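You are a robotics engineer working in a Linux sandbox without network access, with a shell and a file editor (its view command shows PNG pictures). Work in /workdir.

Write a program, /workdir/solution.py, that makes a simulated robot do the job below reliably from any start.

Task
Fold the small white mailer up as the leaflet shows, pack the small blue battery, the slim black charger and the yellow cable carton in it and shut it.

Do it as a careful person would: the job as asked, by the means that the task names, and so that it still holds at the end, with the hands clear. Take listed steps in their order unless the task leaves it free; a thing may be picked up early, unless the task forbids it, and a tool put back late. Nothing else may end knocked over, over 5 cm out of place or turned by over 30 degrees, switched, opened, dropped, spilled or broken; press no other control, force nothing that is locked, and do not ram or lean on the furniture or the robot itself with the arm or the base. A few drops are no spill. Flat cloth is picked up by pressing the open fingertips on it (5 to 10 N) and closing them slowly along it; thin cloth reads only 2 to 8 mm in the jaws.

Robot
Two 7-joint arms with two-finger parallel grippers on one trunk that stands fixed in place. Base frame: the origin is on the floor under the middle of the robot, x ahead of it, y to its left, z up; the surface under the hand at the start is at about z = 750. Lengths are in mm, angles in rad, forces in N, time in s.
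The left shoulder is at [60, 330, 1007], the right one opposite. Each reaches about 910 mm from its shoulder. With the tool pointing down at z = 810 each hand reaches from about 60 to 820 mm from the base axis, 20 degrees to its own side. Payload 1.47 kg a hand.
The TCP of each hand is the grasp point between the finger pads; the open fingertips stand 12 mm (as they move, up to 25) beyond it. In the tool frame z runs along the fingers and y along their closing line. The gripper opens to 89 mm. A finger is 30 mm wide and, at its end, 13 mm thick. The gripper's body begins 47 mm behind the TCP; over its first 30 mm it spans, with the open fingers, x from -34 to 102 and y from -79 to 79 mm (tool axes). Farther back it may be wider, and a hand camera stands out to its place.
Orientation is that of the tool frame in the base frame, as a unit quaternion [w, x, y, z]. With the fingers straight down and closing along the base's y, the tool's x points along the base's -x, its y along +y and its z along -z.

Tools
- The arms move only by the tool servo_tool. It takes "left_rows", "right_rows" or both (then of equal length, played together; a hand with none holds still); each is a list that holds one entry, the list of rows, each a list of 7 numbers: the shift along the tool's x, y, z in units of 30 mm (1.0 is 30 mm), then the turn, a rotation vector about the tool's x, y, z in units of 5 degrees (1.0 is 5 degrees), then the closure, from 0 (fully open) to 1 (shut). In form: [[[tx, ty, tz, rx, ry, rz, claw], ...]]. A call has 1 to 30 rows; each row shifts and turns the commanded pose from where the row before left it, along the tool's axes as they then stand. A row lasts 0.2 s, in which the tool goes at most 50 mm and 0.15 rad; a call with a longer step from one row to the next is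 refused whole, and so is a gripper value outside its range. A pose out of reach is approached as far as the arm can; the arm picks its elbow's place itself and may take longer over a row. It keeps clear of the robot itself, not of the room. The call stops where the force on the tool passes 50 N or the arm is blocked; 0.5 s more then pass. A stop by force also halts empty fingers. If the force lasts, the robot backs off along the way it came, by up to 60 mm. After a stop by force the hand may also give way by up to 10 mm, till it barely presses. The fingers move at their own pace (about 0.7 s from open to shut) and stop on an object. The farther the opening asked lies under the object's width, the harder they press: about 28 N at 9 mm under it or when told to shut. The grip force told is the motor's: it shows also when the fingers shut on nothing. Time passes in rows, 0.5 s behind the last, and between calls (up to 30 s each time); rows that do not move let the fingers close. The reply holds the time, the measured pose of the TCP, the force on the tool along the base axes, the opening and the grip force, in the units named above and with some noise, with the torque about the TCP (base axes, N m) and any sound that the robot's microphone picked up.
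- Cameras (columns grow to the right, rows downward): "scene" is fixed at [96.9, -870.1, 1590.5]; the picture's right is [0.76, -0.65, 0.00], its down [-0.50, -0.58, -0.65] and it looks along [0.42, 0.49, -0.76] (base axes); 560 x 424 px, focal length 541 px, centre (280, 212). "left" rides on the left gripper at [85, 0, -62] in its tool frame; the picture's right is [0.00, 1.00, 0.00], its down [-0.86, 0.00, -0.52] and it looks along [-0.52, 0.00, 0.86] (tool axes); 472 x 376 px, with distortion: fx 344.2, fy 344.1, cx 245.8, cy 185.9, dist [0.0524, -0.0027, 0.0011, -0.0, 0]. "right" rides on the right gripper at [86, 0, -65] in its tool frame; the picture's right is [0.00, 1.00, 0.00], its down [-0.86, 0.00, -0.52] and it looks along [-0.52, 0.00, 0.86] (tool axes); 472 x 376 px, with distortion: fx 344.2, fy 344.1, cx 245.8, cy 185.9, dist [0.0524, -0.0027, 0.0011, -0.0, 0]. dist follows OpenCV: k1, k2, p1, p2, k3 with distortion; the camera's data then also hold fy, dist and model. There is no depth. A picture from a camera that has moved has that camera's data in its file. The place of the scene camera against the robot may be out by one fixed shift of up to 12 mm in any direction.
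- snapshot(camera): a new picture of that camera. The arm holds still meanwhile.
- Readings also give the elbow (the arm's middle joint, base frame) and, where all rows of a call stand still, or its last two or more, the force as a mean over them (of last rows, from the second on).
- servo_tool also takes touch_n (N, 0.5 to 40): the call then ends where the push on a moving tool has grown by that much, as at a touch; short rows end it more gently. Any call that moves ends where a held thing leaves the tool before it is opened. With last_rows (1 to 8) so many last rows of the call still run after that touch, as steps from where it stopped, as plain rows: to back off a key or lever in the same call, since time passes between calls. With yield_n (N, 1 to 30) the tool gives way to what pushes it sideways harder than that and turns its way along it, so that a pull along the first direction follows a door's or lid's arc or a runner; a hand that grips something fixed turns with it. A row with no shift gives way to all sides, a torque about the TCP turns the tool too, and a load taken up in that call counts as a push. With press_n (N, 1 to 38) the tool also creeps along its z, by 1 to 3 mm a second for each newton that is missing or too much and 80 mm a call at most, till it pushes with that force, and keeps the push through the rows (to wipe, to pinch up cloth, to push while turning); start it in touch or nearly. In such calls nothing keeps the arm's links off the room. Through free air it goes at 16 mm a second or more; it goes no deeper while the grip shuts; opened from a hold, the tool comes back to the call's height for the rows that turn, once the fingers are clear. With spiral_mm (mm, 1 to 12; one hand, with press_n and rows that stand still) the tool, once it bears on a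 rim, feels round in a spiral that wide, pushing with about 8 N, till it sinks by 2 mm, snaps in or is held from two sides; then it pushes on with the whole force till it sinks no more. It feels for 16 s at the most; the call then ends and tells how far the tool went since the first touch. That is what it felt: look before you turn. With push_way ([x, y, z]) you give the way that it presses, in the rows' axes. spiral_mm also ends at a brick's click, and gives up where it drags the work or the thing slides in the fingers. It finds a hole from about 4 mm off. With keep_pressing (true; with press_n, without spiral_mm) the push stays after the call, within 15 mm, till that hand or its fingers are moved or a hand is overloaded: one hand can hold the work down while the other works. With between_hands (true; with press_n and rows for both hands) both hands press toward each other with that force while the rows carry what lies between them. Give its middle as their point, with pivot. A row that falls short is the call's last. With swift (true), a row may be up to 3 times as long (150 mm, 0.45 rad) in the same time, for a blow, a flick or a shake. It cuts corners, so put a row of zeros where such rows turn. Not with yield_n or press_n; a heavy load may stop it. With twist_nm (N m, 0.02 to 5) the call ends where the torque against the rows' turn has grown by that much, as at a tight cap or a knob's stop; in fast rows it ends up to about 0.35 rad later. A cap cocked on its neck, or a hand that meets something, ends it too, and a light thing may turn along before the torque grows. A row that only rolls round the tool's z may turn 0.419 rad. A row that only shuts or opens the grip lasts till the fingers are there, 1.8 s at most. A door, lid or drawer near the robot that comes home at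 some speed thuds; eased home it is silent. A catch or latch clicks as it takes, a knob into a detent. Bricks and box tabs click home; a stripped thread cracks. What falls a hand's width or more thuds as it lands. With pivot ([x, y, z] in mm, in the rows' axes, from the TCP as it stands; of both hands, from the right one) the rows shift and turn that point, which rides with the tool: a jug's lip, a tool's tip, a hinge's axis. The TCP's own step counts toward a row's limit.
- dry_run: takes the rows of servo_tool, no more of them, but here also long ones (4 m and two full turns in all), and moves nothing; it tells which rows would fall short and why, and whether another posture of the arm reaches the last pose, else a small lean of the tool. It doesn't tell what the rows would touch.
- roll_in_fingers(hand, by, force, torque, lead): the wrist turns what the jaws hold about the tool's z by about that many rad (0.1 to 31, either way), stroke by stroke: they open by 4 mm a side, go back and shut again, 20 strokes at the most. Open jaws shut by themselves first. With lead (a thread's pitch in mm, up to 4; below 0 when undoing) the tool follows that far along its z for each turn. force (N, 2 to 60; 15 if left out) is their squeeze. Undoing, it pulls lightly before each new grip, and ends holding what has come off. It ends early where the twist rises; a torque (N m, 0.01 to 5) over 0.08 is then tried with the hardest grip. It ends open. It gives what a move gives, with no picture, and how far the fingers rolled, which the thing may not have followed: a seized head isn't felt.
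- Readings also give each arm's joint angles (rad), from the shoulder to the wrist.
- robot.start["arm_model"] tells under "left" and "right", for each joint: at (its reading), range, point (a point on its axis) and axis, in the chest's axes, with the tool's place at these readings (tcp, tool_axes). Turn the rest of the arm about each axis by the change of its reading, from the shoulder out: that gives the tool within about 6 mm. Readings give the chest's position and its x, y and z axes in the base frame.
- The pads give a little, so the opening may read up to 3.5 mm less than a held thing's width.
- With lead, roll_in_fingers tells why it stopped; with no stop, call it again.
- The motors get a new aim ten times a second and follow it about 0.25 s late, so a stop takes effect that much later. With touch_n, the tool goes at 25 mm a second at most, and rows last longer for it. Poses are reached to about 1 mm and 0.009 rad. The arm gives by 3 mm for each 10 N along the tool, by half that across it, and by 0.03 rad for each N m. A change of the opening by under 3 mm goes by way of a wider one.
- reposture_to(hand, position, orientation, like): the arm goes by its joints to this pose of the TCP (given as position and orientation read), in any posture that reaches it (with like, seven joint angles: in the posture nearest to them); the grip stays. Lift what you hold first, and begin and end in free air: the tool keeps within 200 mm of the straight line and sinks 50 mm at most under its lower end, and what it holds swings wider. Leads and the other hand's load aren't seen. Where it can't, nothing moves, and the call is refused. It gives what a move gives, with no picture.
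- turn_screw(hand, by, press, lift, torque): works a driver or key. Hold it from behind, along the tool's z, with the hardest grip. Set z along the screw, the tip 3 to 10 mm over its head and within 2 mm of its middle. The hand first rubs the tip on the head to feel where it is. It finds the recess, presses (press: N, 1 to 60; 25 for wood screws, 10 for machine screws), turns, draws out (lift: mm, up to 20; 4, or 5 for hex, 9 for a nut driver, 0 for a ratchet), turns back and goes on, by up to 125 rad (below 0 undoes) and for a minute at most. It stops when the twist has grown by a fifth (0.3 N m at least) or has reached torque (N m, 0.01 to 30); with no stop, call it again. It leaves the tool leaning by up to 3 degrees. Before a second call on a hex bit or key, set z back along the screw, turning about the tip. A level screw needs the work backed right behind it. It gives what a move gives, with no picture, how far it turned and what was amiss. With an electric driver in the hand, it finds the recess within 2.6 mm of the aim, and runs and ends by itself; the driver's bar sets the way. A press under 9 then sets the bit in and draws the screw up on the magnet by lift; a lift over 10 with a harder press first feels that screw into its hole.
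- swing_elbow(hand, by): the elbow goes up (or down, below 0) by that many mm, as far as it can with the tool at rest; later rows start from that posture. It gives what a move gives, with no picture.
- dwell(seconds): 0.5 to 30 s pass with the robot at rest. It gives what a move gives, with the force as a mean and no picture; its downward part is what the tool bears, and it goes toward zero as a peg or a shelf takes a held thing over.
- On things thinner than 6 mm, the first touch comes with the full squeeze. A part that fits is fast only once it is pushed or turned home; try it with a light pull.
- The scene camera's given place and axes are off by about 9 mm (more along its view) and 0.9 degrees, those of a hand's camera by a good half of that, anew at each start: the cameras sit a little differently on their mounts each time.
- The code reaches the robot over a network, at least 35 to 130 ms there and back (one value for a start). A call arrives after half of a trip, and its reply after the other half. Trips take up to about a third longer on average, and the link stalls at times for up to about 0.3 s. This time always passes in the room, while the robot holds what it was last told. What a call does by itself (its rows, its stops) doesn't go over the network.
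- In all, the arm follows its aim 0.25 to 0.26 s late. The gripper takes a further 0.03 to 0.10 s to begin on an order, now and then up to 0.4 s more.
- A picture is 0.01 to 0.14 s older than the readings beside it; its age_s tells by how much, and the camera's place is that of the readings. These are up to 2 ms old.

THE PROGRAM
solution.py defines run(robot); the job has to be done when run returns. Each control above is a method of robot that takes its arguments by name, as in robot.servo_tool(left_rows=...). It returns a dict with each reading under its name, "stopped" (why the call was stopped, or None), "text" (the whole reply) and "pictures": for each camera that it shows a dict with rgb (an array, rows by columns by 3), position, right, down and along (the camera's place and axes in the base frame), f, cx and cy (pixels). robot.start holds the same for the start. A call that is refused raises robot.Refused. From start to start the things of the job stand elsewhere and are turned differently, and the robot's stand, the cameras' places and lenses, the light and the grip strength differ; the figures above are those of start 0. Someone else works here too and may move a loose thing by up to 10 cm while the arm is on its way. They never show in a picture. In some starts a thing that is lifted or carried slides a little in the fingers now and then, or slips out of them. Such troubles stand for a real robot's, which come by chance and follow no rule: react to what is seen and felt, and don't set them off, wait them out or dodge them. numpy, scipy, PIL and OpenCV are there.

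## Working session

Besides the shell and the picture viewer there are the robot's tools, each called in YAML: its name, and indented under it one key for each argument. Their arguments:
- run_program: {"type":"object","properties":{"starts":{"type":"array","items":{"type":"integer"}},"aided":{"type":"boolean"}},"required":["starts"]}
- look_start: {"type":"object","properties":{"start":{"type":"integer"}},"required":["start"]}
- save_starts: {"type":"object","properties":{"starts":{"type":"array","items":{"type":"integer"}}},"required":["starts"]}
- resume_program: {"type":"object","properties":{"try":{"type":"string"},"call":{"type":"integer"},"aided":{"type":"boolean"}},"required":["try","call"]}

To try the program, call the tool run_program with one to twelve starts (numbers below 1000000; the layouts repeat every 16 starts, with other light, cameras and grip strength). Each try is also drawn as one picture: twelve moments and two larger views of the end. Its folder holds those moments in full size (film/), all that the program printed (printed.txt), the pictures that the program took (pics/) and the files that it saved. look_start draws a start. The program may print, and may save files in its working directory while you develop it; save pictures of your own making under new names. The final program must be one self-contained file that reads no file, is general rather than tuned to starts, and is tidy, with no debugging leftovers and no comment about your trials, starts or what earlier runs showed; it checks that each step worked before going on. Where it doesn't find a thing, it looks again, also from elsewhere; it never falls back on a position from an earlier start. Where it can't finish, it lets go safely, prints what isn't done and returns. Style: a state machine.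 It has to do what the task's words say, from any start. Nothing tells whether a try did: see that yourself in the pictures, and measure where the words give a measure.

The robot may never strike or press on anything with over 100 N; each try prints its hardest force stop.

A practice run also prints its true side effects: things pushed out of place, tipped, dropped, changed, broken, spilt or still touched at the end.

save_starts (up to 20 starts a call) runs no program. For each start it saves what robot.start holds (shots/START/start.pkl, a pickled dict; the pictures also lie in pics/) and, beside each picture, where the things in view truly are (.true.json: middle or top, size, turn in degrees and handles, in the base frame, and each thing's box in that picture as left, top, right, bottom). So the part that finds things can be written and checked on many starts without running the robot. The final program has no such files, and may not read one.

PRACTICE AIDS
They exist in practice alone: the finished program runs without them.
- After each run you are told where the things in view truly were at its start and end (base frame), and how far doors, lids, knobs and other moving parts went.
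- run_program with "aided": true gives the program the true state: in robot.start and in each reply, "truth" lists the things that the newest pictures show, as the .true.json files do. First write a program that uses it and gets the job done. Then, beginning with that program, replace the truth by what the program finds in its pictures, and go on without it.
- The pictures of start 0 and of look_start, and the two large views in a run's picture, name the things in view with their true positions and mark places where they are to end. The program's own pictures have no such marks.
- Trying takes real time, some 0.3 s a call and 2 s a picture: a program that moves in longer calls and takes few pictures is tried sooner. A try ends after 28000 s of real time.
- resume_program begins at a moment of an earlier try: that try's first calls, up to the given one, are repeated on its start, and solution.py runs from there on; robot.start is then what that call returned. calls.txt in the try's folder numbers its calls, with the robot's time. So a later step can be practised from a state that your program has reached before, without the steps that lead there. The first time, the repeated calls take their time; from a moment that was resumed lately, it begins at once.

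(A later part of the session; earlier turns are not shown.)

View /workdir/pics/a.png

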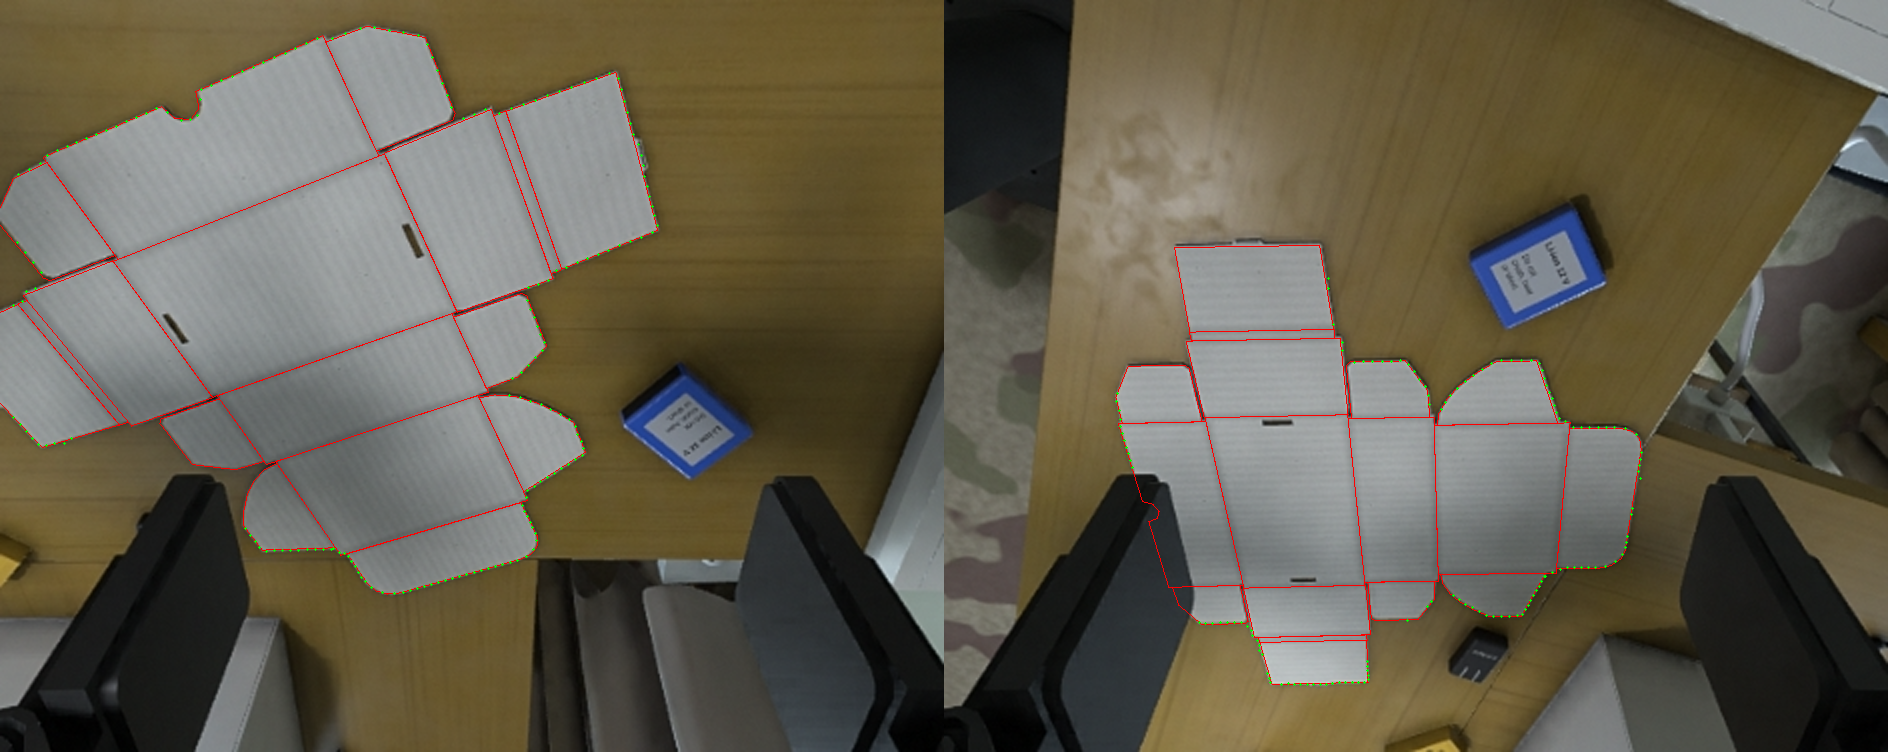

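```bash
cd /workdir; ls dev; wc -l dev/*.py; cat dev/a_base.py
```

```text
a_base.py
b_eyes.py
build.sh
e1.py
e10.py
e11.py
e12.py
e13.py
e2.py
e20.py
e3.py
e4.py
e5.py
e6.py
e7.py
e8.py
e9.py
fitik.py
fitk.py
geo.py
last.sh
lib0.py
lib1.py
mock.py
mont.py
r1.py
r2.py
s1.py
s1_flow3.py
s1_flow6.py
vis.py
vt.py
   371 dev/a_base.py
   288 dev/b_eyes.py
    15 dev/e1.py
    39 dev/e10.py
    23 dev/e11.py
    21 dev/e12.py
    30 dev/e13.py
    28 dev/e2.py
    11 dev/e20.py
    28 dev/e3.py
    13 dev/e4.py
    23 dev/e5.py
    20 dev/e6.py
    46 dev/e7.py
    16 dev/e8.py
    20 dev/e9.py
    22 dev/fitik.py
    21 dev/fitk.py
   128 dev/geo.py
   100 dev/lib0.py
   202 dev/lib1.py
    73 dev/mock.py
    15 dev/mont.py
    39 dev/r1.py
    11 dev/r2.py
   255 dev/s1.py
   199 dev/s1_flow3.py
   189 dev/s1_flow6.py
    23 dev/vis.py
    23 dev/vt.py
  2292 total
"""Folds the small white mailer, packs the battery, the charger and the cable carton, and shuts it.

Lengths are in mm, angles in degrees, forces in N.  Most moves are written in the mailer's frame:
its origin lies on the table under the middle of the floor, x runs towards the right wall and
y towards the lid.  Azimuths count from x.  Moves are written for the right hand and mirrored
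for the left.  Card springs back, so each crease is folded further than it is to stay.
"""
import itertools
import math
import re
from collections import namedtuple

import cv2
import numpy as np
from scipy.spatial.transform import Rotation
import time #D
_log = open('log.txt', 'w') #D
def log(*a): print(*a, file=_log, flush=True) #D

X, Y, Z = np.eye(3)
LEFT, RIGHT = HANDS = ('left', 'right')
SIDE = {LEFT: -1, RIGHT: 1}
OTHER = {LEFT: RIGHT, RIGHT: LEFT}
SHOULDER = {LEFT: np.array([60., 330., 1007.]), RIGHT: np.array([60., -330., 1007.])}
TABLE = 750.
FULL_OPENING = 88.9
TIP = (15., 8.3)                      # half sizes of the shut fingertips
ELBOW_OUT = {LEFT: 405, RIGHT: 470}   # the room's wall may be near on the left


class Trouble(Exception):
    """A step did not work."""


# ---------------------------------------------------------------- geometry

def vec(*values):
    return np.array(values, float)


def norm(v):
    return float(np.linalg.norm(v))


def sind(angle):
    return math.sin(math.radians(angle))


def cosd(angle):
    return math.cos(math.radians(angle))


def wrap(angle):
    return (angle + 180) % 360 - 180


def heading(v):
    return math.degrees(math.atan2(v[1], v[0]))


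def flat(azimuth):
    return vec(cosd(azimuth), sind(azimuth), 0)


def expm(rotvec):
    return cv2.Rodrigues(np.asarray(rotvec, float))[0]


def logm(R):
    return Rotation.from_matrix(R).as_rotvec()


def rot(axis, angle):
    return expm(axis / norm(axis) * math.radians(angle))


def ramp(x, low, high):
    """0 at `low`, 1 at `high`, level beyond."""
    return np.clip((x - low) / (high - low), 0, 1)


class Frame(namedtuple('Frame', 'x y yaw')):
    """A place on the table."""

    @property
    def origin(self):
        return vec(self.x, self.y, TABLE)

    @property
    def axes(self):
        return rot(Z, self.yaw)

    def world(self, points):
        return points @ self.axes.T + self.origin

    def local(self, points):
        return (points - self.origin) @ self.axes


BASE = Frame(0., 0., 0.)


# ---------------------------------------------------------------- hand poses

Way = namedtuple('Way', 'p R claw rows')   # a pose to pass, the closure and the least number of rows


def claw_for(width):
    return 1 - width / FULL_OPENING


def tip_length(claw):
    """How far the fingertips stand beyond the TCP."""
    return float(np.interp(claw, np.linspace(0, 1, 9), [12.1, 16.4, 19.6, 22.0, 23.8, 24.9, 25.4, 25.2, 24.4]))


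def grip(camera, lean_to=0., lean=0.):
    """Fingers down with the camera towards one azimuth, then the hand leant towards another."""
    x = flat(camera)
    return rot(flat(lean_to + 90), lean) @ np.column_stack([x, np.cross(-Z, x), -Z])


def lean_and_camera(R):
    """The reverse of `grip`: the lean as a rotation vector, and the camera's azimuth."""
    axis = np.cross(-Z, R[:, 2])
    lean = axis / norm(axis) * math.atan2(norm(axis), -R[2, 2]) if norm(axis) > 1e-9 else np.zeros(3)
    return lean, heading(expm(-lean) @ R[:, 0])


def tip_at(point, R, width=0., rows=1):
    claw = claw_for(width)
    return Way(vec(*point) - R[:, 2] * tip_length(claw), R, claw, rows)


def corner(point, R, towards, rows=1):
    """Shut fingers with that edge of their tip which lies `towards` a direction at `point`."""
    return tip_at(vec(*point) - R[:, 0] * math.copysign(TIP[0], R[:, 0] @ towards), R, rows=rows)


def moved(way, *shift):
    return way._replace(p=way.p + vec(*shift))


def mirrored(way, side):
    if side > 0:
        return way
    mirror = np.diag([-1., 1, 1])
    return way._replace(p=mirror @ way.p, R=mirror @ way.R @ np.diag([1., -1, 1]))


# ---------------------------------------------------------------- motion

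class Arm:
    """Foresees an arm's joint angles: it follows the tool with the least joint motion."""

    def __init__(self, model, chest):
        self.model = {key: np.array(value, float) for key, value in model.items()}
        self.chest = vec(*chest)

    def forward(self, q):
        """The tool's position and axes, the joints' points, and the Jacobian."""
        model, R, shift, axes, points = self.model, np.eye(3), self.chest, [], []
        for axis, point, turn in zip(model['axis'], model['point'], q - model['at']):
            axes.append(R @ axis)
            points.append(R @ point + shift)
            step = expm(axis * turn)
            shift, R = shift + R @ (point - step @ point), R @ step
        p, axes, points = R @ model['tcp'] + shift, np.array(axes), np.array(points)
        return p, R @ model['tool_axes'].T, points, np.r_[np.cross(axes, p - points).T / 300, axes.T]

    def follow(self, q, p, R):
        for _ in range(2):
            at, turned, _, J = self.forward(q)
            q = q + J.T @ np.linalg.solve(J @ J.T + 1e-4 * np.eye(6), np.r_[(p - at) / 300, logm(R @ turned.T)])
        return q

    def raised(self, q):
        """The same tool pose with the elbow at the top of its circle."""
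        p, R = self.forward(q)[:2]
        for _ in range(25):
            _, _, points, J = self.forward(q)
            free = np.linalg.svd(J)[2][-1]
            rise = np.cross(J[3:, :3].T, points[3] - points[:3])[:, 2] @ free[:3]
            if abs(rise) < 1.5:
                break
            q = self.follow(q + free * np.clip(rise / 100, -0.15, 0.15), p, R)
        return q

    def elbow(self, q):
        return self.forward(q)[2][3]

    def slack(self, q):
        """How far the elbow lies under the top of its circle."""
        points = self.forward(q)[2]
        axis = (points[5] - points[0]) / norm(points[5] - points[0])
        out = points[3] - points[0]
        out -= axis * (out @ axis)
        return norm(out) * math.sqrt(1 - axis[2] ** 2) - out[2]


class Hands:
    """Moves both hands through poses given in `frame`, and tells their readings in it."""

    def __init__(self, robot):
        self.robot = robot
        self.reading = robot.start
        self.frame = BASE
        self.heard = ''
        self.arm = {h: Arm(robot.start['arm_model'][h], robot.start['chest position']) for h in HANDS}
        self.claw = {h: float(np.clip(claw_for(self.width(h)), 0, 1)) for h in HANDS}
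        self.command = {h: self.measured(h) for h in HANDS}
        self.calls = 0; self.card = {}; self.mock = type(robot).__name__ == 'Fake'; globals()['BOT'] = self; self.truth = {} #D
        self.note(robot.start) #D
        for h in HANDS: #D
            if robot.start[h + '_gripper_force'] > 10: self.claw[h] = 1. #D
            if norm(self.force(h)) > 4: self.command[h] = (self.command[h][0] - self.give(h) @ self.force(h), self.command[h][1]) #D

    def note(self, r): #D
        for t in r.get('truth', []): self.truth[t['name']] = t #D
    def say(self, tag, hs=HANDS, **card): #D
        self.card.update(card) #D
        if self.mock and self.robot.rec: self.robot.rec[-1]['tag'] = tag #D
        L = self.reading; f = lambda a: '(' + ' '.join('%.0f' % x for x in a) + ')' #D
        o = ' '.join(f"{''.join(w[0] for w in t['name'][19:].split())}={t['now']:.0f}" for t in sorted(L.get('truth', []), key=lambda t: t['name']) if 'now' in t and 'mailer' in t['name'] and abs(t['now']) > 2) #D
        for t in L.get('truth', []): #D
            if t['name'] == 'small white mailer': o += f" M{f(self.frame.local(vec(*t['centre'])))} y{wrap(t['yaw'] - self.frame.yaw):.0f} t{t['tilt']}" #D
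        log(f'[{self.calls}] {tag} t={L["clock"]:.0f}', *[f'{h[0]}{f(self.tip(h))}F{f(self.force(h))}' + (f'w{self.width(h):.1f}' if self.width(h) > 0.5 else '') for h in hs], o) #D
    def measured(self, hand):
        return vec(*self.reading[hand + '_position']), \
            Rotation.from_quat(np.roll(self.reading[hand + '_orientation'], -1)).as_matrix()

    def joints(self, hand):
        return vec(*self.reading[hand + '_joint angles'])

    def width(self, hand):
        return self.reading[hand + '_width']

    def tip(self, hand):
        p, R = self.measured(hand)
        return self.frame.local(p + R[:, 2] * tip_length(claw_for(self.width(hand))))

    def force(self, hand):
        return vec(*self.reading.get(hand + '_mean force', self.reading[hand + '_ft_force'])) @ self.frame.axes

    def give(self, hand):
        """The arm's compliance in mm/N, which depends on how far it reaches out."""
        out = (self.command[hand][0] - SHOULDER[hand])[:2]
        k = 450 / norm(out)
        stiffness = [[1.72, 0, -0.95 * k ** 0.6], [0, 1.17 * k ** 0.9, 0], [-0.95 * k ** 0.6, 0, 2.11 * k]]
        axes = rot(Z, heading(out) - self.frame.yaw)
        return axes @ np.linalg.inv(stiffness) @ axes.T

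    def aim(self, hand, shift=(0, 0, 0), rows=1):
        """The pose that the hand was last told, shifted."""
        p, R = self.command[hand]
        return Way(self.frame.local(p) + vec(*shift), self.frame.axes.T @ R, self.claw[hand], rows)

    def unloaded(self, hand, shift=(0, 0, 0), rows=1):
        """The pose in which the hand stands where it does, but bears no load."""
        return self.aim(hand, self.give(hand) @ self.force(hand) + vec(*shift), rows)

    def bearing(self, hand, force):
        """The pose in which the hand would bear `force`."""
        shift = 0.9 * self.give(hand) @ (self.force(hand) - force)
        shift *= not self.mock #D
        return self.aim(hand, shift, max(2, math.ceil(norm(shift) / 3.5)))

    def interpolate(self, hand, ways, step, turn):
        """One pose a row.  The hand rolls the long way round where the wrist's limit bars the short one."""
        (p, R), q, arm, poses = self.command[hand], self.joints(hand), self.arm[hand], []
        lean, camera = lean_and_camera(R)
        for way in ways:
            goal = self.frame.world(way.p)
            goal_lean, goal_camera = lean_and_camera(self.frame.axes @ way.R)
            short = wrap(goal_camera - camera)
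            for roll in (short, short - math.copysign(360, short)):
                def turned(t):
                    return expm(lean + t * (goal_lean - lean)) @ grip(camera + t * roll)
                angle = 8 * max(norm(logm(turned(t).T @ turned(t + 1 / 8))) for t in (0, 3 / 8, 7 / 8))
                rows = max(way.rows, math.ceil(norm(goal - p) / step - 1e-6), math.ceil(angle / turn))
                part = [(p + t * (goal - p), turned(t), way.claw) for t in np.arange(1, rows + 1) / rows]
                reached = q
                for pose in part:
                    reached = arm.follow(reached, *pose[:2])
                if abs(short) < 25 or abs(arm.raised(reached)[6]) < math.pi:
                    break
            poses += part
            p, lean, camera, q = goal, goal_lean, camera + roll, reached
        return poses

    def elbow_stays_in(self, hand, poses):
        """How many of the poses the arm passes before its elbow would swing out."""
        q, arm, outwards = self.joints(hand), self.arm[hand], -SIDE[hand]
        limit = max(ELBOW_OUT[hand], outwards * arm.elbow(q)[1] + 1)
        for count, (p, R, _) in enumerate(poses):
            q = arm.follow(q, p, R)
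            if outwards * arm.elbow(q)[1] > limit and arm.slack(q) > 2:
                return count
        return len(poses)

    def play(self, poses, **options):
        """One call of the servo."""
        rows = {}
        for hand, path in poses.items():
            (p, R), steps = self.command[hand], []
            for next_p, next_R, claw in path:
                step = (*(next_p - p) @ R / 30, *np.degrees(logm(R.T @ next_R)) / 5, claw)
                steps.append([round(float(value), 5) for value in step])
                p, R = next_p, next_R
            rows[hand + '_rows'] = [steps]
        self.reading = self.robot.servo_tool(**rows, **options)
        self.heard += ' '.join(re.findall(r'heard:.*', self.reading['text']))
        self.calls += 1; self.note(self.reading) #D
        odd = [l for l in self.reading['text'].split('\n') if l.split(':')[0].replace('left_','').replace('right_','') not in ('clock','position','orientation','ft_force','torque','width','gripper_force','joint angles','elbow','chest position','chest axes','mean force','still pressing with') and 'stops so far' not in l and 'allow a turn' not in l and 'as much as was asked' not in l and l] #D
        if odd and 'touch_n' not in options: log('   ODD', self.calls, [o.replace('approached as far as the arm can', '')[:150] for o in odd], [np.round(self.joints(h), 1).tolist() for h in HANDS] if 'reach' in str(odd) else '') #D
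        if self.reading['left_elbow'][1] > 425: log('   ELBOW', np.round(self.reading['left_elbow'])) #D
        stopped = self.reading['stopped'] or ('out of reach' in self.reading['text'] and 'out of reach')
        for hand in HANDS if stopped else poses:
            p, R = self.measured(hand)
            if hand in poses:
                aim, turn, self.claw[hand] = poses[hand][-1]
            if stopped:
                self.command[hand] = p, R
                continue
            if norm(self.reading[hand + '_ft_force']) < 2.5:   # in free air the reading shows how the aim has drifted
                aim = aim + min(0.7, 0.1 + norm(aim - self.command[hand][0]) / 150) * (p - aim)
                turn = expm(0.5 * logm(R @ turn.T)) @ turn
            self.command[hand] = aim, turn
        return stopped

    def go(self, ways, step=40., turn=0.13, **options):
        """Plays the hands' ways together.  Returns whether a touch that was asked for ended them."""
        todo = {hand: self.interpolate(hand, path, step, turn) for hand, path in ways.items() if path}
        remaining = max(map(len, todo.values()))
        todo = {hand: poses + poses[-1:] * (remaining - len(poses)) for hand, poses in todo.items()}
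        while remaining:
            count = min(remaining, 30)
            for hand, poses in todo.items():
                if self.elbow_stays_in(hand, poses[:count]) < count:
                    if self.arm[hand].slack(self.joints(hand)) > 1:
                        self.reading = self.robot.swing_elbow(hand=hand, by=200)
                        self.calls += 1; log('   swing', hand, np.round(self.reading[hand + '_elbow'])) #D
                    count = min(count, max(2, self.elbow_stays_in(hand, poses[:count])))
            before = dict(self.command)
            stopped = self.play({hand: poses[:count] for hand, poses in todo.items()}, **options)
            if stopped and 'held thing' in stopped:
                # Card that glides along a finger is reported as lost; the steps' own checks tell a real loss.
                row = re.search(r'row (\d+)', self.reading['text'])
                count = min(count, max(1, int(row.group(1)) - 1)) if row else count
                for hand in set(HANDS) - set(todo):
                    todo[hand] = [(*before[hand], self.claw[hand])] * remaining
                self.heard += ' lost'
            elif stopped:
                if 'touch_n' in options and 'reach' not in stopped:
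                    return True
                raise Trouble(f'the arm stopped ({stopped})')
            todo = {hand: poses[count:] for hand, poses in todo.items()}
            remaining -= count
        return False

    def move(self, hand, *ways, **options):
        return self.go({hand: list(ways)}, **options)

    def travel(self, ways):
        self.go(ways, step=48., turn=0.14)

    def press(self, hand, force):
        """Builds up a downward push in two steps."""
        for share in (0.75, 1.):
            self.move(hand, self.bearing(hand, share * force * Z))
```

```bash
cd /workdir; cat dev/b_eyes.py
```

```text
# ---------------------------------------------------------------- the mailer and the things

CARD = 2.8
CREASE = 51.6      # of the front and the back wall, from the middle of the floor
WALL = 62.7
LID = 99.6
RIM = 66.          # height of the folded side walls
SIDE_WALL = 84.8   # their middle

Panel = namedtuple('Panel', 'parent hinge axis outline')


def mailer_panels():
    """The panels as they lie in the flat blank, parents first."""
    def symmetric(half):
        return half + [(-x, y) for x, y in reversed(half)]

    panels = {
        'floor': Panel(None, (0, 0), X, symmetric([(88.2, -CREASE), (88.2, CREASE)])),
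        'front': Panel('floor', (0, -CREASE), -X,
                       symmetric([(84.7, -CREASE), (84.7, -114.4), (10.5, -114.4), (7.4, -107), (0.5, -104)])),
        'back': Panel('floor', (0, CREASE), X, symmetric([(84.7, CREASE), (84.7, 114.4)])),
        'lid': Panel('back', (0, 114.4), X, symmetric([(77.3, 114.4), (77.3, 214)])),
        'flap': Panel('lid', (0, 214), X, symmetric([(72, 214), (72, 250), (69, 260), (62, 266.5), (52, 269)]))}
    ear = [(84.7, 54.3), (130, 54.3), (132.5, 57), (132.5, 95.5), (107.5, 110.3), (84.7, 111.3)]
    wing = [(77.3, 116.5), (88, 118), (100, 124), (112, 134), (122, 146), (130.5, 159), (130.5, 186.5), (77.3, 205)]
    for hand, side in SIDE.items():
        for name, parent, outline in (
                ('outer', 'floor', [(88.2, -52), (151.3, -52), (151.3, 52), (88.2, 52)]),
                ('top', hand + ' outer', [(151.3, -48.5), (158.1, -48.5), (158.1, 48.5), (151.3, 48.5)]),
                ('inner', hand + ' top', [(158.1, -48.2), (217.7, -45.3), (217.7, 45.3), (158.1, 48.2)]),
                ('front ear', 'front', [(x, -y) for x, y in ear]),
                ('back ear', 'back', ear),
                ('wing', 'lid', wing)):
            panels[f'{hand} {name}'] = Panel(parent, (side * outline[0][0], 0), -side * Y,
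                                             [(side * x, y) for x, y in outline])
    return panels


PANELS = mailer_panels()


def folded(angles):
    """Each panel's outline and normal with the creases at these angles."""
    placed, faces = {None: (np.eye(3), np.zeros(3))}, {}
    for name, panel in PANELS.items():
        R, shift = placed[panel.parent]
        turn, hinge = rot(panel.axis, angles.get(name, 0.)), vec(*panel.hinge, CARD / 2)
        R, shift = placed[name] = R @ turn, R @ (hinge - turn @ hinge) + shift
        faces[name] = np.array([vec(*point, CARD / 2) for point in panel.outline]) @ R.T + shift, R[:, 2]
    return faces


Thing = namedtuple('Thing', 'name colour width length height')
BATTERY = Thing('small blue battery', 'blue', 55., 71., 19.)
CHARGER = Thing('slim black charger', 'black', 36., 56., 16.)
CARTON = Thing('yellow cable carton', 'yellow', 40., 75., 16.)


# ---------------------------------------------------------------- sight

class View:
    """A hand camera's picture.  `mount` corrects the camera's given place: a shift and a turn in its own axes."""

    def __init__(self, hand, picture, mount):
        self.hand, self.picture, self.mount = hand, picture, mount
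        self.axes = np.array([picture['right'], picture['down'], picture['along']], float).T
        self.rgb = cv2.GaussianBlur(np.asarray(picture['rgb'], np.float32), (0, 0), 0.7) + 2
        red, green, blue = cv2.split(self.rgb)
        self.pale = blue / green                       # about 1 for card, 0.5 for the table
        wood = (self.pale < 0.62) & (green > 30)
        self.level = float(np.median(green[wood])) if wood.sum() > 2000 else 0.6 * float(np.median(green))
        lit = ramp(green / self.level, 0.45, 0.65)
        self.card = ramp(self.pale, 0.66, 0.78) * ramp(self.pale, 1.35, 1.2) * lit
        self.table = ramp(self.pale, 0.72, 0.6) * ramp(green / self.level, 0.3, 0.45) * ramp(red / green, 0.95, 1.05)

    @property
    def eye(self):
        return vec(*self.picture['position']) + self.axes @ self.mount[:3]

    def project(self, points):
        picture = self.picture
        seen = (points - self.eye) @ (self.axes @ expm(self.mount[3:] / 400))
        depth = np.maximum(seen[..., 2], 1.)
        x, y = np.clip(seen[..., 0] / depth, -3, 3), np.clip(seen[..., 1] / depth, -3, 3)
        k1, k2, p1, p2, k3 = picture.get('dist', (0, 0, 0, 0, 0))
        r2 = x * x + y * y
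        near = np.minimum(r2, 1.)
        gain = 1 + near * (k1 + near * (k2 + near * k3))
        x, y = x * gain + 2 * p1 * x * y + p2 * (r2 + 2 * x * x), y * gain + p1 * (r2 + 2 * y * y) + 2 * p2 * x * y
        return np.stack([picture['cx'] + picture['f'] * x, picture['cy'] + picture.get('fy', picture['f']) * y], -1)

    @staticmethod
    def sample(image, pixels):
        """The image at a two-dimensional array of pixels; 0 outside of it."""
        return cv2.remap(np.asarray(image, np.float32), pixels.astype(np.float32), None, cv2.INTER_LINEAR)

    def plan(self, image, middle, cells, cell, height=0.):
        """The image laid on the table: a square map whose rows run along the base's x."""
        steps = np.arange(-cells, cells + 1) * cell
        x, y = np.meshgrid(middle[0] + steps, middle[1] + steps, indexing='ij')
        return self.sample(image, self.project(np.stack([x, y, np.full_like(x, TABLE + height)], -1)))

    def on_table(self, points):
        """The places on the table that the points hide."""
        eye = self.eye
        return eye + (points - eye) * (eye[2] - TABLE) / np.maximum(eye[2] - points[..., 2:], 20)

    def mask(self, outlines):
        mask = np.zeros(self.pale.shape, np.uint8)
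        for outline in outlines:
            cv2.fillPoly(mask, [np.round(8 * self.project(outline)).astype(np.int32)], 1, shift=3)
        return mask

    def colour(self, name):
        """How much each pixel looks like one of the things."""
        red, green, blue = cv2.split(self.rgb)
        if name == 'blue':
            return ramp(blue / red, 1.25, 1.5) * ramp(blue / self.level, 0.3, 0.5)
        if name == 'black':
            return ramp(self.pale, 0.62, 0.75) * ramp(self.pale, 1.5, 1.3) * ramp(green / self.level, 0.85, 0.6)
        wood = (self.table > 0.5).astype(np.float32)
        around = (cv2.blur(green * wood, (91, 91)) + 0.02 * self.level) / (cv2.blur(wood, (91, 91)) + 0.02)
        return ramp(self.pale, 0.66, 0.56) * ramp(green / around, 1.1, 1.3)


def search(views, images, outlines, middle, span, yaws, cell, ring):
    """Lays a thing's silhouette on the table at all places and yaws, and returns the best score and place.

    `images(view)` gives the evidence for lying inside the silhouette and in a ring around it.
    """
    reach = max(np.abs(outline[:, :2]).max() for outline in outlines)
    half, cells = int((1.5 * reach + 40 + ring) / cell), int(span / cell)
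    maps = [[view.plan(image, middle, half + cells, cell) for image in images(view)] for view in views]
    disc = cv2.getStructuringElement(cv2.MORPH_ELLIPSE, (2 * round(ring / cell) + 1,) * 2)
    best = (-math.inf, None)
    for yaw in yaws:
        frame, scores = Frame(*middle[:2], yaw), 0.
        for view, (within, around) in zip(views, maps):
            inside = np.zeros((2 * half + 1,) * 2, np.uint8)
            for outline in outlines:
                points = (view.on_table(frame.world(outline)) - frame.origin)[:, 1::-1] / cell + half
                cv2.fillPoly(inside, [np.round(8 * points).astype(np.int32)], 1, shift=3)
            for image, shape in ((within, inside), (around, cv2.dilate(inside, disc) - inside)):
                weights = shape.astype(np.float32) / max(1, int(shape.sum()))
                scores = scores + cv2.matchTemplate(image, weights, cv2.TM_CCORR) / (2 * len(views))
        index = np.unravel_index(scores.argmax(), scores.shape)
        if scores[index] > best[0]:
            best = float(scores[index]), Frame(*(vec(*middle[:2]) + (vec(*index) - cells) * cell), yaw)
    return best


class Eyes:
    """Finds the mailer and the things with the hand cameras, which it first calibrates on the flat blank."""

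    SHAKY = {'front': 6., 'back': 10., 'lid': 8.}   # creases whose angle is fitted too, and how far it may be off

    def __init__(self, robot):
        self.robot = robot
        self.mount = {hand: np.zeros(6) for hand in HANDS}

    def view(self, hand, reply=None):
        reply = reply or self.robot.snapshot(camera=hand)
        BOT.note(reply); BOT.calls += 'clock' not in reply #D
        return View(hand, reply['pictures'][hand], self.mount[hand])

    @staticmethod
    def rim(view, frame, faces, spacing=6.):
        """Points along the edges of the faces that the camera sees, and which way their edges run."""
        eye, points, along = frame.local(view.eye), [], []
        for name, (outline, normal) in faces.items():
            outline = outline + normal * math.copysign(CARD / 2, normal @ (eye - outline[0]))
            for start, end in zip(outline, np.roll(outline, -1, 0)):
                count = max(1, int(norm(end - start) / spacing + 1e-6))
                points.append(start + (np.arange(count)[:, None] + 0.5) / count * (end - start))
                along.append(np.tile((end - start) / norm(end - start), (count, 1)))
        return frame.world(np.vstack(points)), np.vstack(along) @ frame.axes.T

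    def edges(self, view, frame, faces, reach):
        """Looks across the expected silhouette for the step from card to table.

        Returns which points of the rim found it, their outward normals and the step's pixels, and
        how many points could have found it.
        """
        points, along = self.rim(view, frame, faces)
        pixels = view.project(points)
        tangent = view.project(points + along) - pixels
        tangent /= np.linalg.norm(tangent, axis=1, keepdims=True) + 1e-9
        normal = tangent[:, ::-1] * (1, -1)
        mask = view.mask(frame.world(outline + way * CARD / 2 * up) for outline, up in faces.values() for way in (-1, 1))
        across = vec(-5, -3.5, 3.5, 5)[:, None]
        covered = view.sample(mask, pixels[:, None] + normal[:, None] * across).reshape(-1, 2, 2).mean(2)
        normal *= np.where(covered[:, :1] > covered[:, 1:], 1, -1)
        size = vec(*mask.shape[::-1])
        chosen = np.flatnonzero((covered.max(1) > 0.9) & (covered.min(1) < 0.1) & (abs(pixels - size / 2) < size / 2 - 6).all(1))
        if not len(chosen):
            return chosen, normal[:0], pixels[:0], 0
        pixels, normal, tangent = pixels[chosen], normal[chosen], tangent[chosen]
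        offsets = np.arange(-reach - 4, reach + 4.1, 0.5)
        line = pixels[:, None] + normal[:, None] * offsets[:, None]
        blue, card, table = (sum(view.sample(image, line + k * tangent[:, None]) for k in (-1, 0, 1)) / 3
                             for image in (view.rgb[..., 2], view.card, view.table))
        step = (blue[:, 6:-10] - blue[:, 10:-6]) / (blue[:, 2:-14] + 1)
        step = step * (card[:, 2:-14] > 0.5) * (np.maximum(table[:, 14:-2], table[:, 16:]) > 0.5)
        peak = np.clip(step.argmax(1), 1, step.shape[1] - 2)
        before, at, after = (step[np.arange(len(peak)), peak + k] for k in (-1, 0, 1))
        found = (at > 0.15) & (at >= before) & (at >= after)
        offset = offsets[peak + 8] + 0.25 * (after - before) / np.maximum(2 * at - before - after, 1e-6)
        visible = (card + table)[:, [len(offsets) // 2 - 7, len(offsets) // 2 + 7]].min(1) > 0.5
        return chosen[found], normal[found], (pixels + normal * offset[:, None])[found], int((visible | found).sum())

    def fit(self, views, frame, angles, calibrate=False, reaches=(12, 7, 4, 3)):
        """Moves the model's silhouette onto the one seen.  Returns the place, the angles and the matching share."""
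        shaky = [name for name in self.SHAKY if angles.get('front' if name == 'front' else 'back')]
        hands = sorted({view.hand for view in views}) if calibrate else []
        values = np.r_[frame, 0., [angles.get(name, 0.) for name in shaky], np.ravel([self.mount[h] for h in hands])]
        prior = np.r_[values[:4 + len(shaky)], np.zeros(6 * len(hands))]
        spread = np.r_[15, 15, 6, 0.4, [self.SHAKY[name] for name in shaky], [3, 3, 5, 2.5, 2.5, 2.5] * len(hands)]

        def model(values):
            for hand, mount in zip(hands, values[4 + len(shaky):].reshape(-1, 6)):
                self.mount[hand][:] = mount
            bent = {**angles, **dict(zip(shaky, values[4:]))}
            return Frame(*values[:3]), folded(bent), bent

        def misses(values, seen):
            place, faces, _ = model(values)
            return np.concatenate([((view.project(self.rim(view, place, faces)[0][chosen]) - pixels) * normal).sum(1)
                                   for view, (chosen, normal, pixels, _) in zip(views, seen)]) + values[3]

        for reach in reaches:
            seen = [self.edges(view, *model(values)[:2], reach) for view in views]
            miss = misses(values, seen)
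            if len(miss) < 15:
                return frame, angles, 0.
            slope = np.array([(misses(values + 0.1 * change, seen) - miss) / 0.1 for change in np.eye(len(values))]).T
            update = np.zeros(len(values))
            for scale in (reach, reach / 2, reach / 4, reach / 4):
                weight = 0.5 / (1 + ((miss + slope @ update) / scale) ** 2)
                update = np.linalg.solve(slope.T @ (slope * weight[:, None]) + np.diag(spread ** -2.),
                                         (prior - values) / spread ** 2 - slope.T @ (weight * miss))
            values = values + update
        miss = misses(values, seen)
        self.last = dict(seen=seen, miss=miss, grow=values[3]) #D
        place, _, bent = model(values)
        return place, bent, (abs(miss) < 1.8).sum() / max(50, sum(count for *_, count in seen))

    def find_mailer(self, views, angles, near=None, calibrate=False):
        """The mailer's place and angles from a search around `near` or all over the table; None if it is not seen."""
        def images(view):
            return view.card - 2 * view.table, view.table - 0.2 * view.card

        outlines = [outline for outline, _ in folded(angles).values()]
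        yaws = near.yaw + np.arange(-48, 49, 4) if near else np.arange(0, 360, 6)
        place = search(views, images, outlines, near or (500, 30), 150 if near else 340, yaws, 8., 24)[1]
        place = search(views, images, outlines, place, 30, place.yaw + np.arange(-6, 7, 2), 3., 15)[1]
        place, angles, share = self.fit(views, place, angles, calibrate)
        self.share = share #D
        return (place, angles) if share > 0.6 else None

    @staticmethod
    def table_edge(views, y):
        """The x of the table's front edge: a step from floor to table that all views place alike."""
        total = 0.
        for view in views:
            table, top, known = (view.plan(image, (330, y), 100, 2.) for image in
                                 (view.table, np.maximum(view.table, view.card), np.ones_like(view.table)))
            total = total + (table[4:] * (1 - top[:-4]) * (known[:-4] > 0.99)).mean(1)
        total = np.convolve(total, np.ones(3), 'same')
        return 134. + 2 * total.argmax() if total.max() > 0.4 else None

    @staticmethod
    def find_thing(views, thing, near, span, packed=False):
        """The score and the place of a thing; its width lies along the place's yaw."""
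        def images(view):
            colour = view.colour(thing.colour)
            ground = view.card if packed else view.table
            inside = np.maximum(colour, 0.5 * view.card) if thing is BATTERY and not packed else colour
            return inside - ground * (1 - inside), (1 - colour) * (0.5 + 0.5 * ground) - colour

        top = np.array([(x * thing.width / 2, y * thing.length / 2, thing.height)
                        for x, y in ((-1, -1), (1, -1), (1, 1), (-1, 1))])
        low = top - thing.height * Z * (0.3 if thing is CARTON else 1)   # the carton's sides are as dark as the table
        outlines = [top] + [np.array([top[i - 1], top[i], low[i], low[i - 1]]) for i in range(4)]
        place = search(views, images, outlines, near, span, range(0, 180, 12), 3., 9)[1]
        return search(views, images, outlines, place, 12, place.yaw + np.arange(-9, 9.1, 1.5), 1., 7)
```

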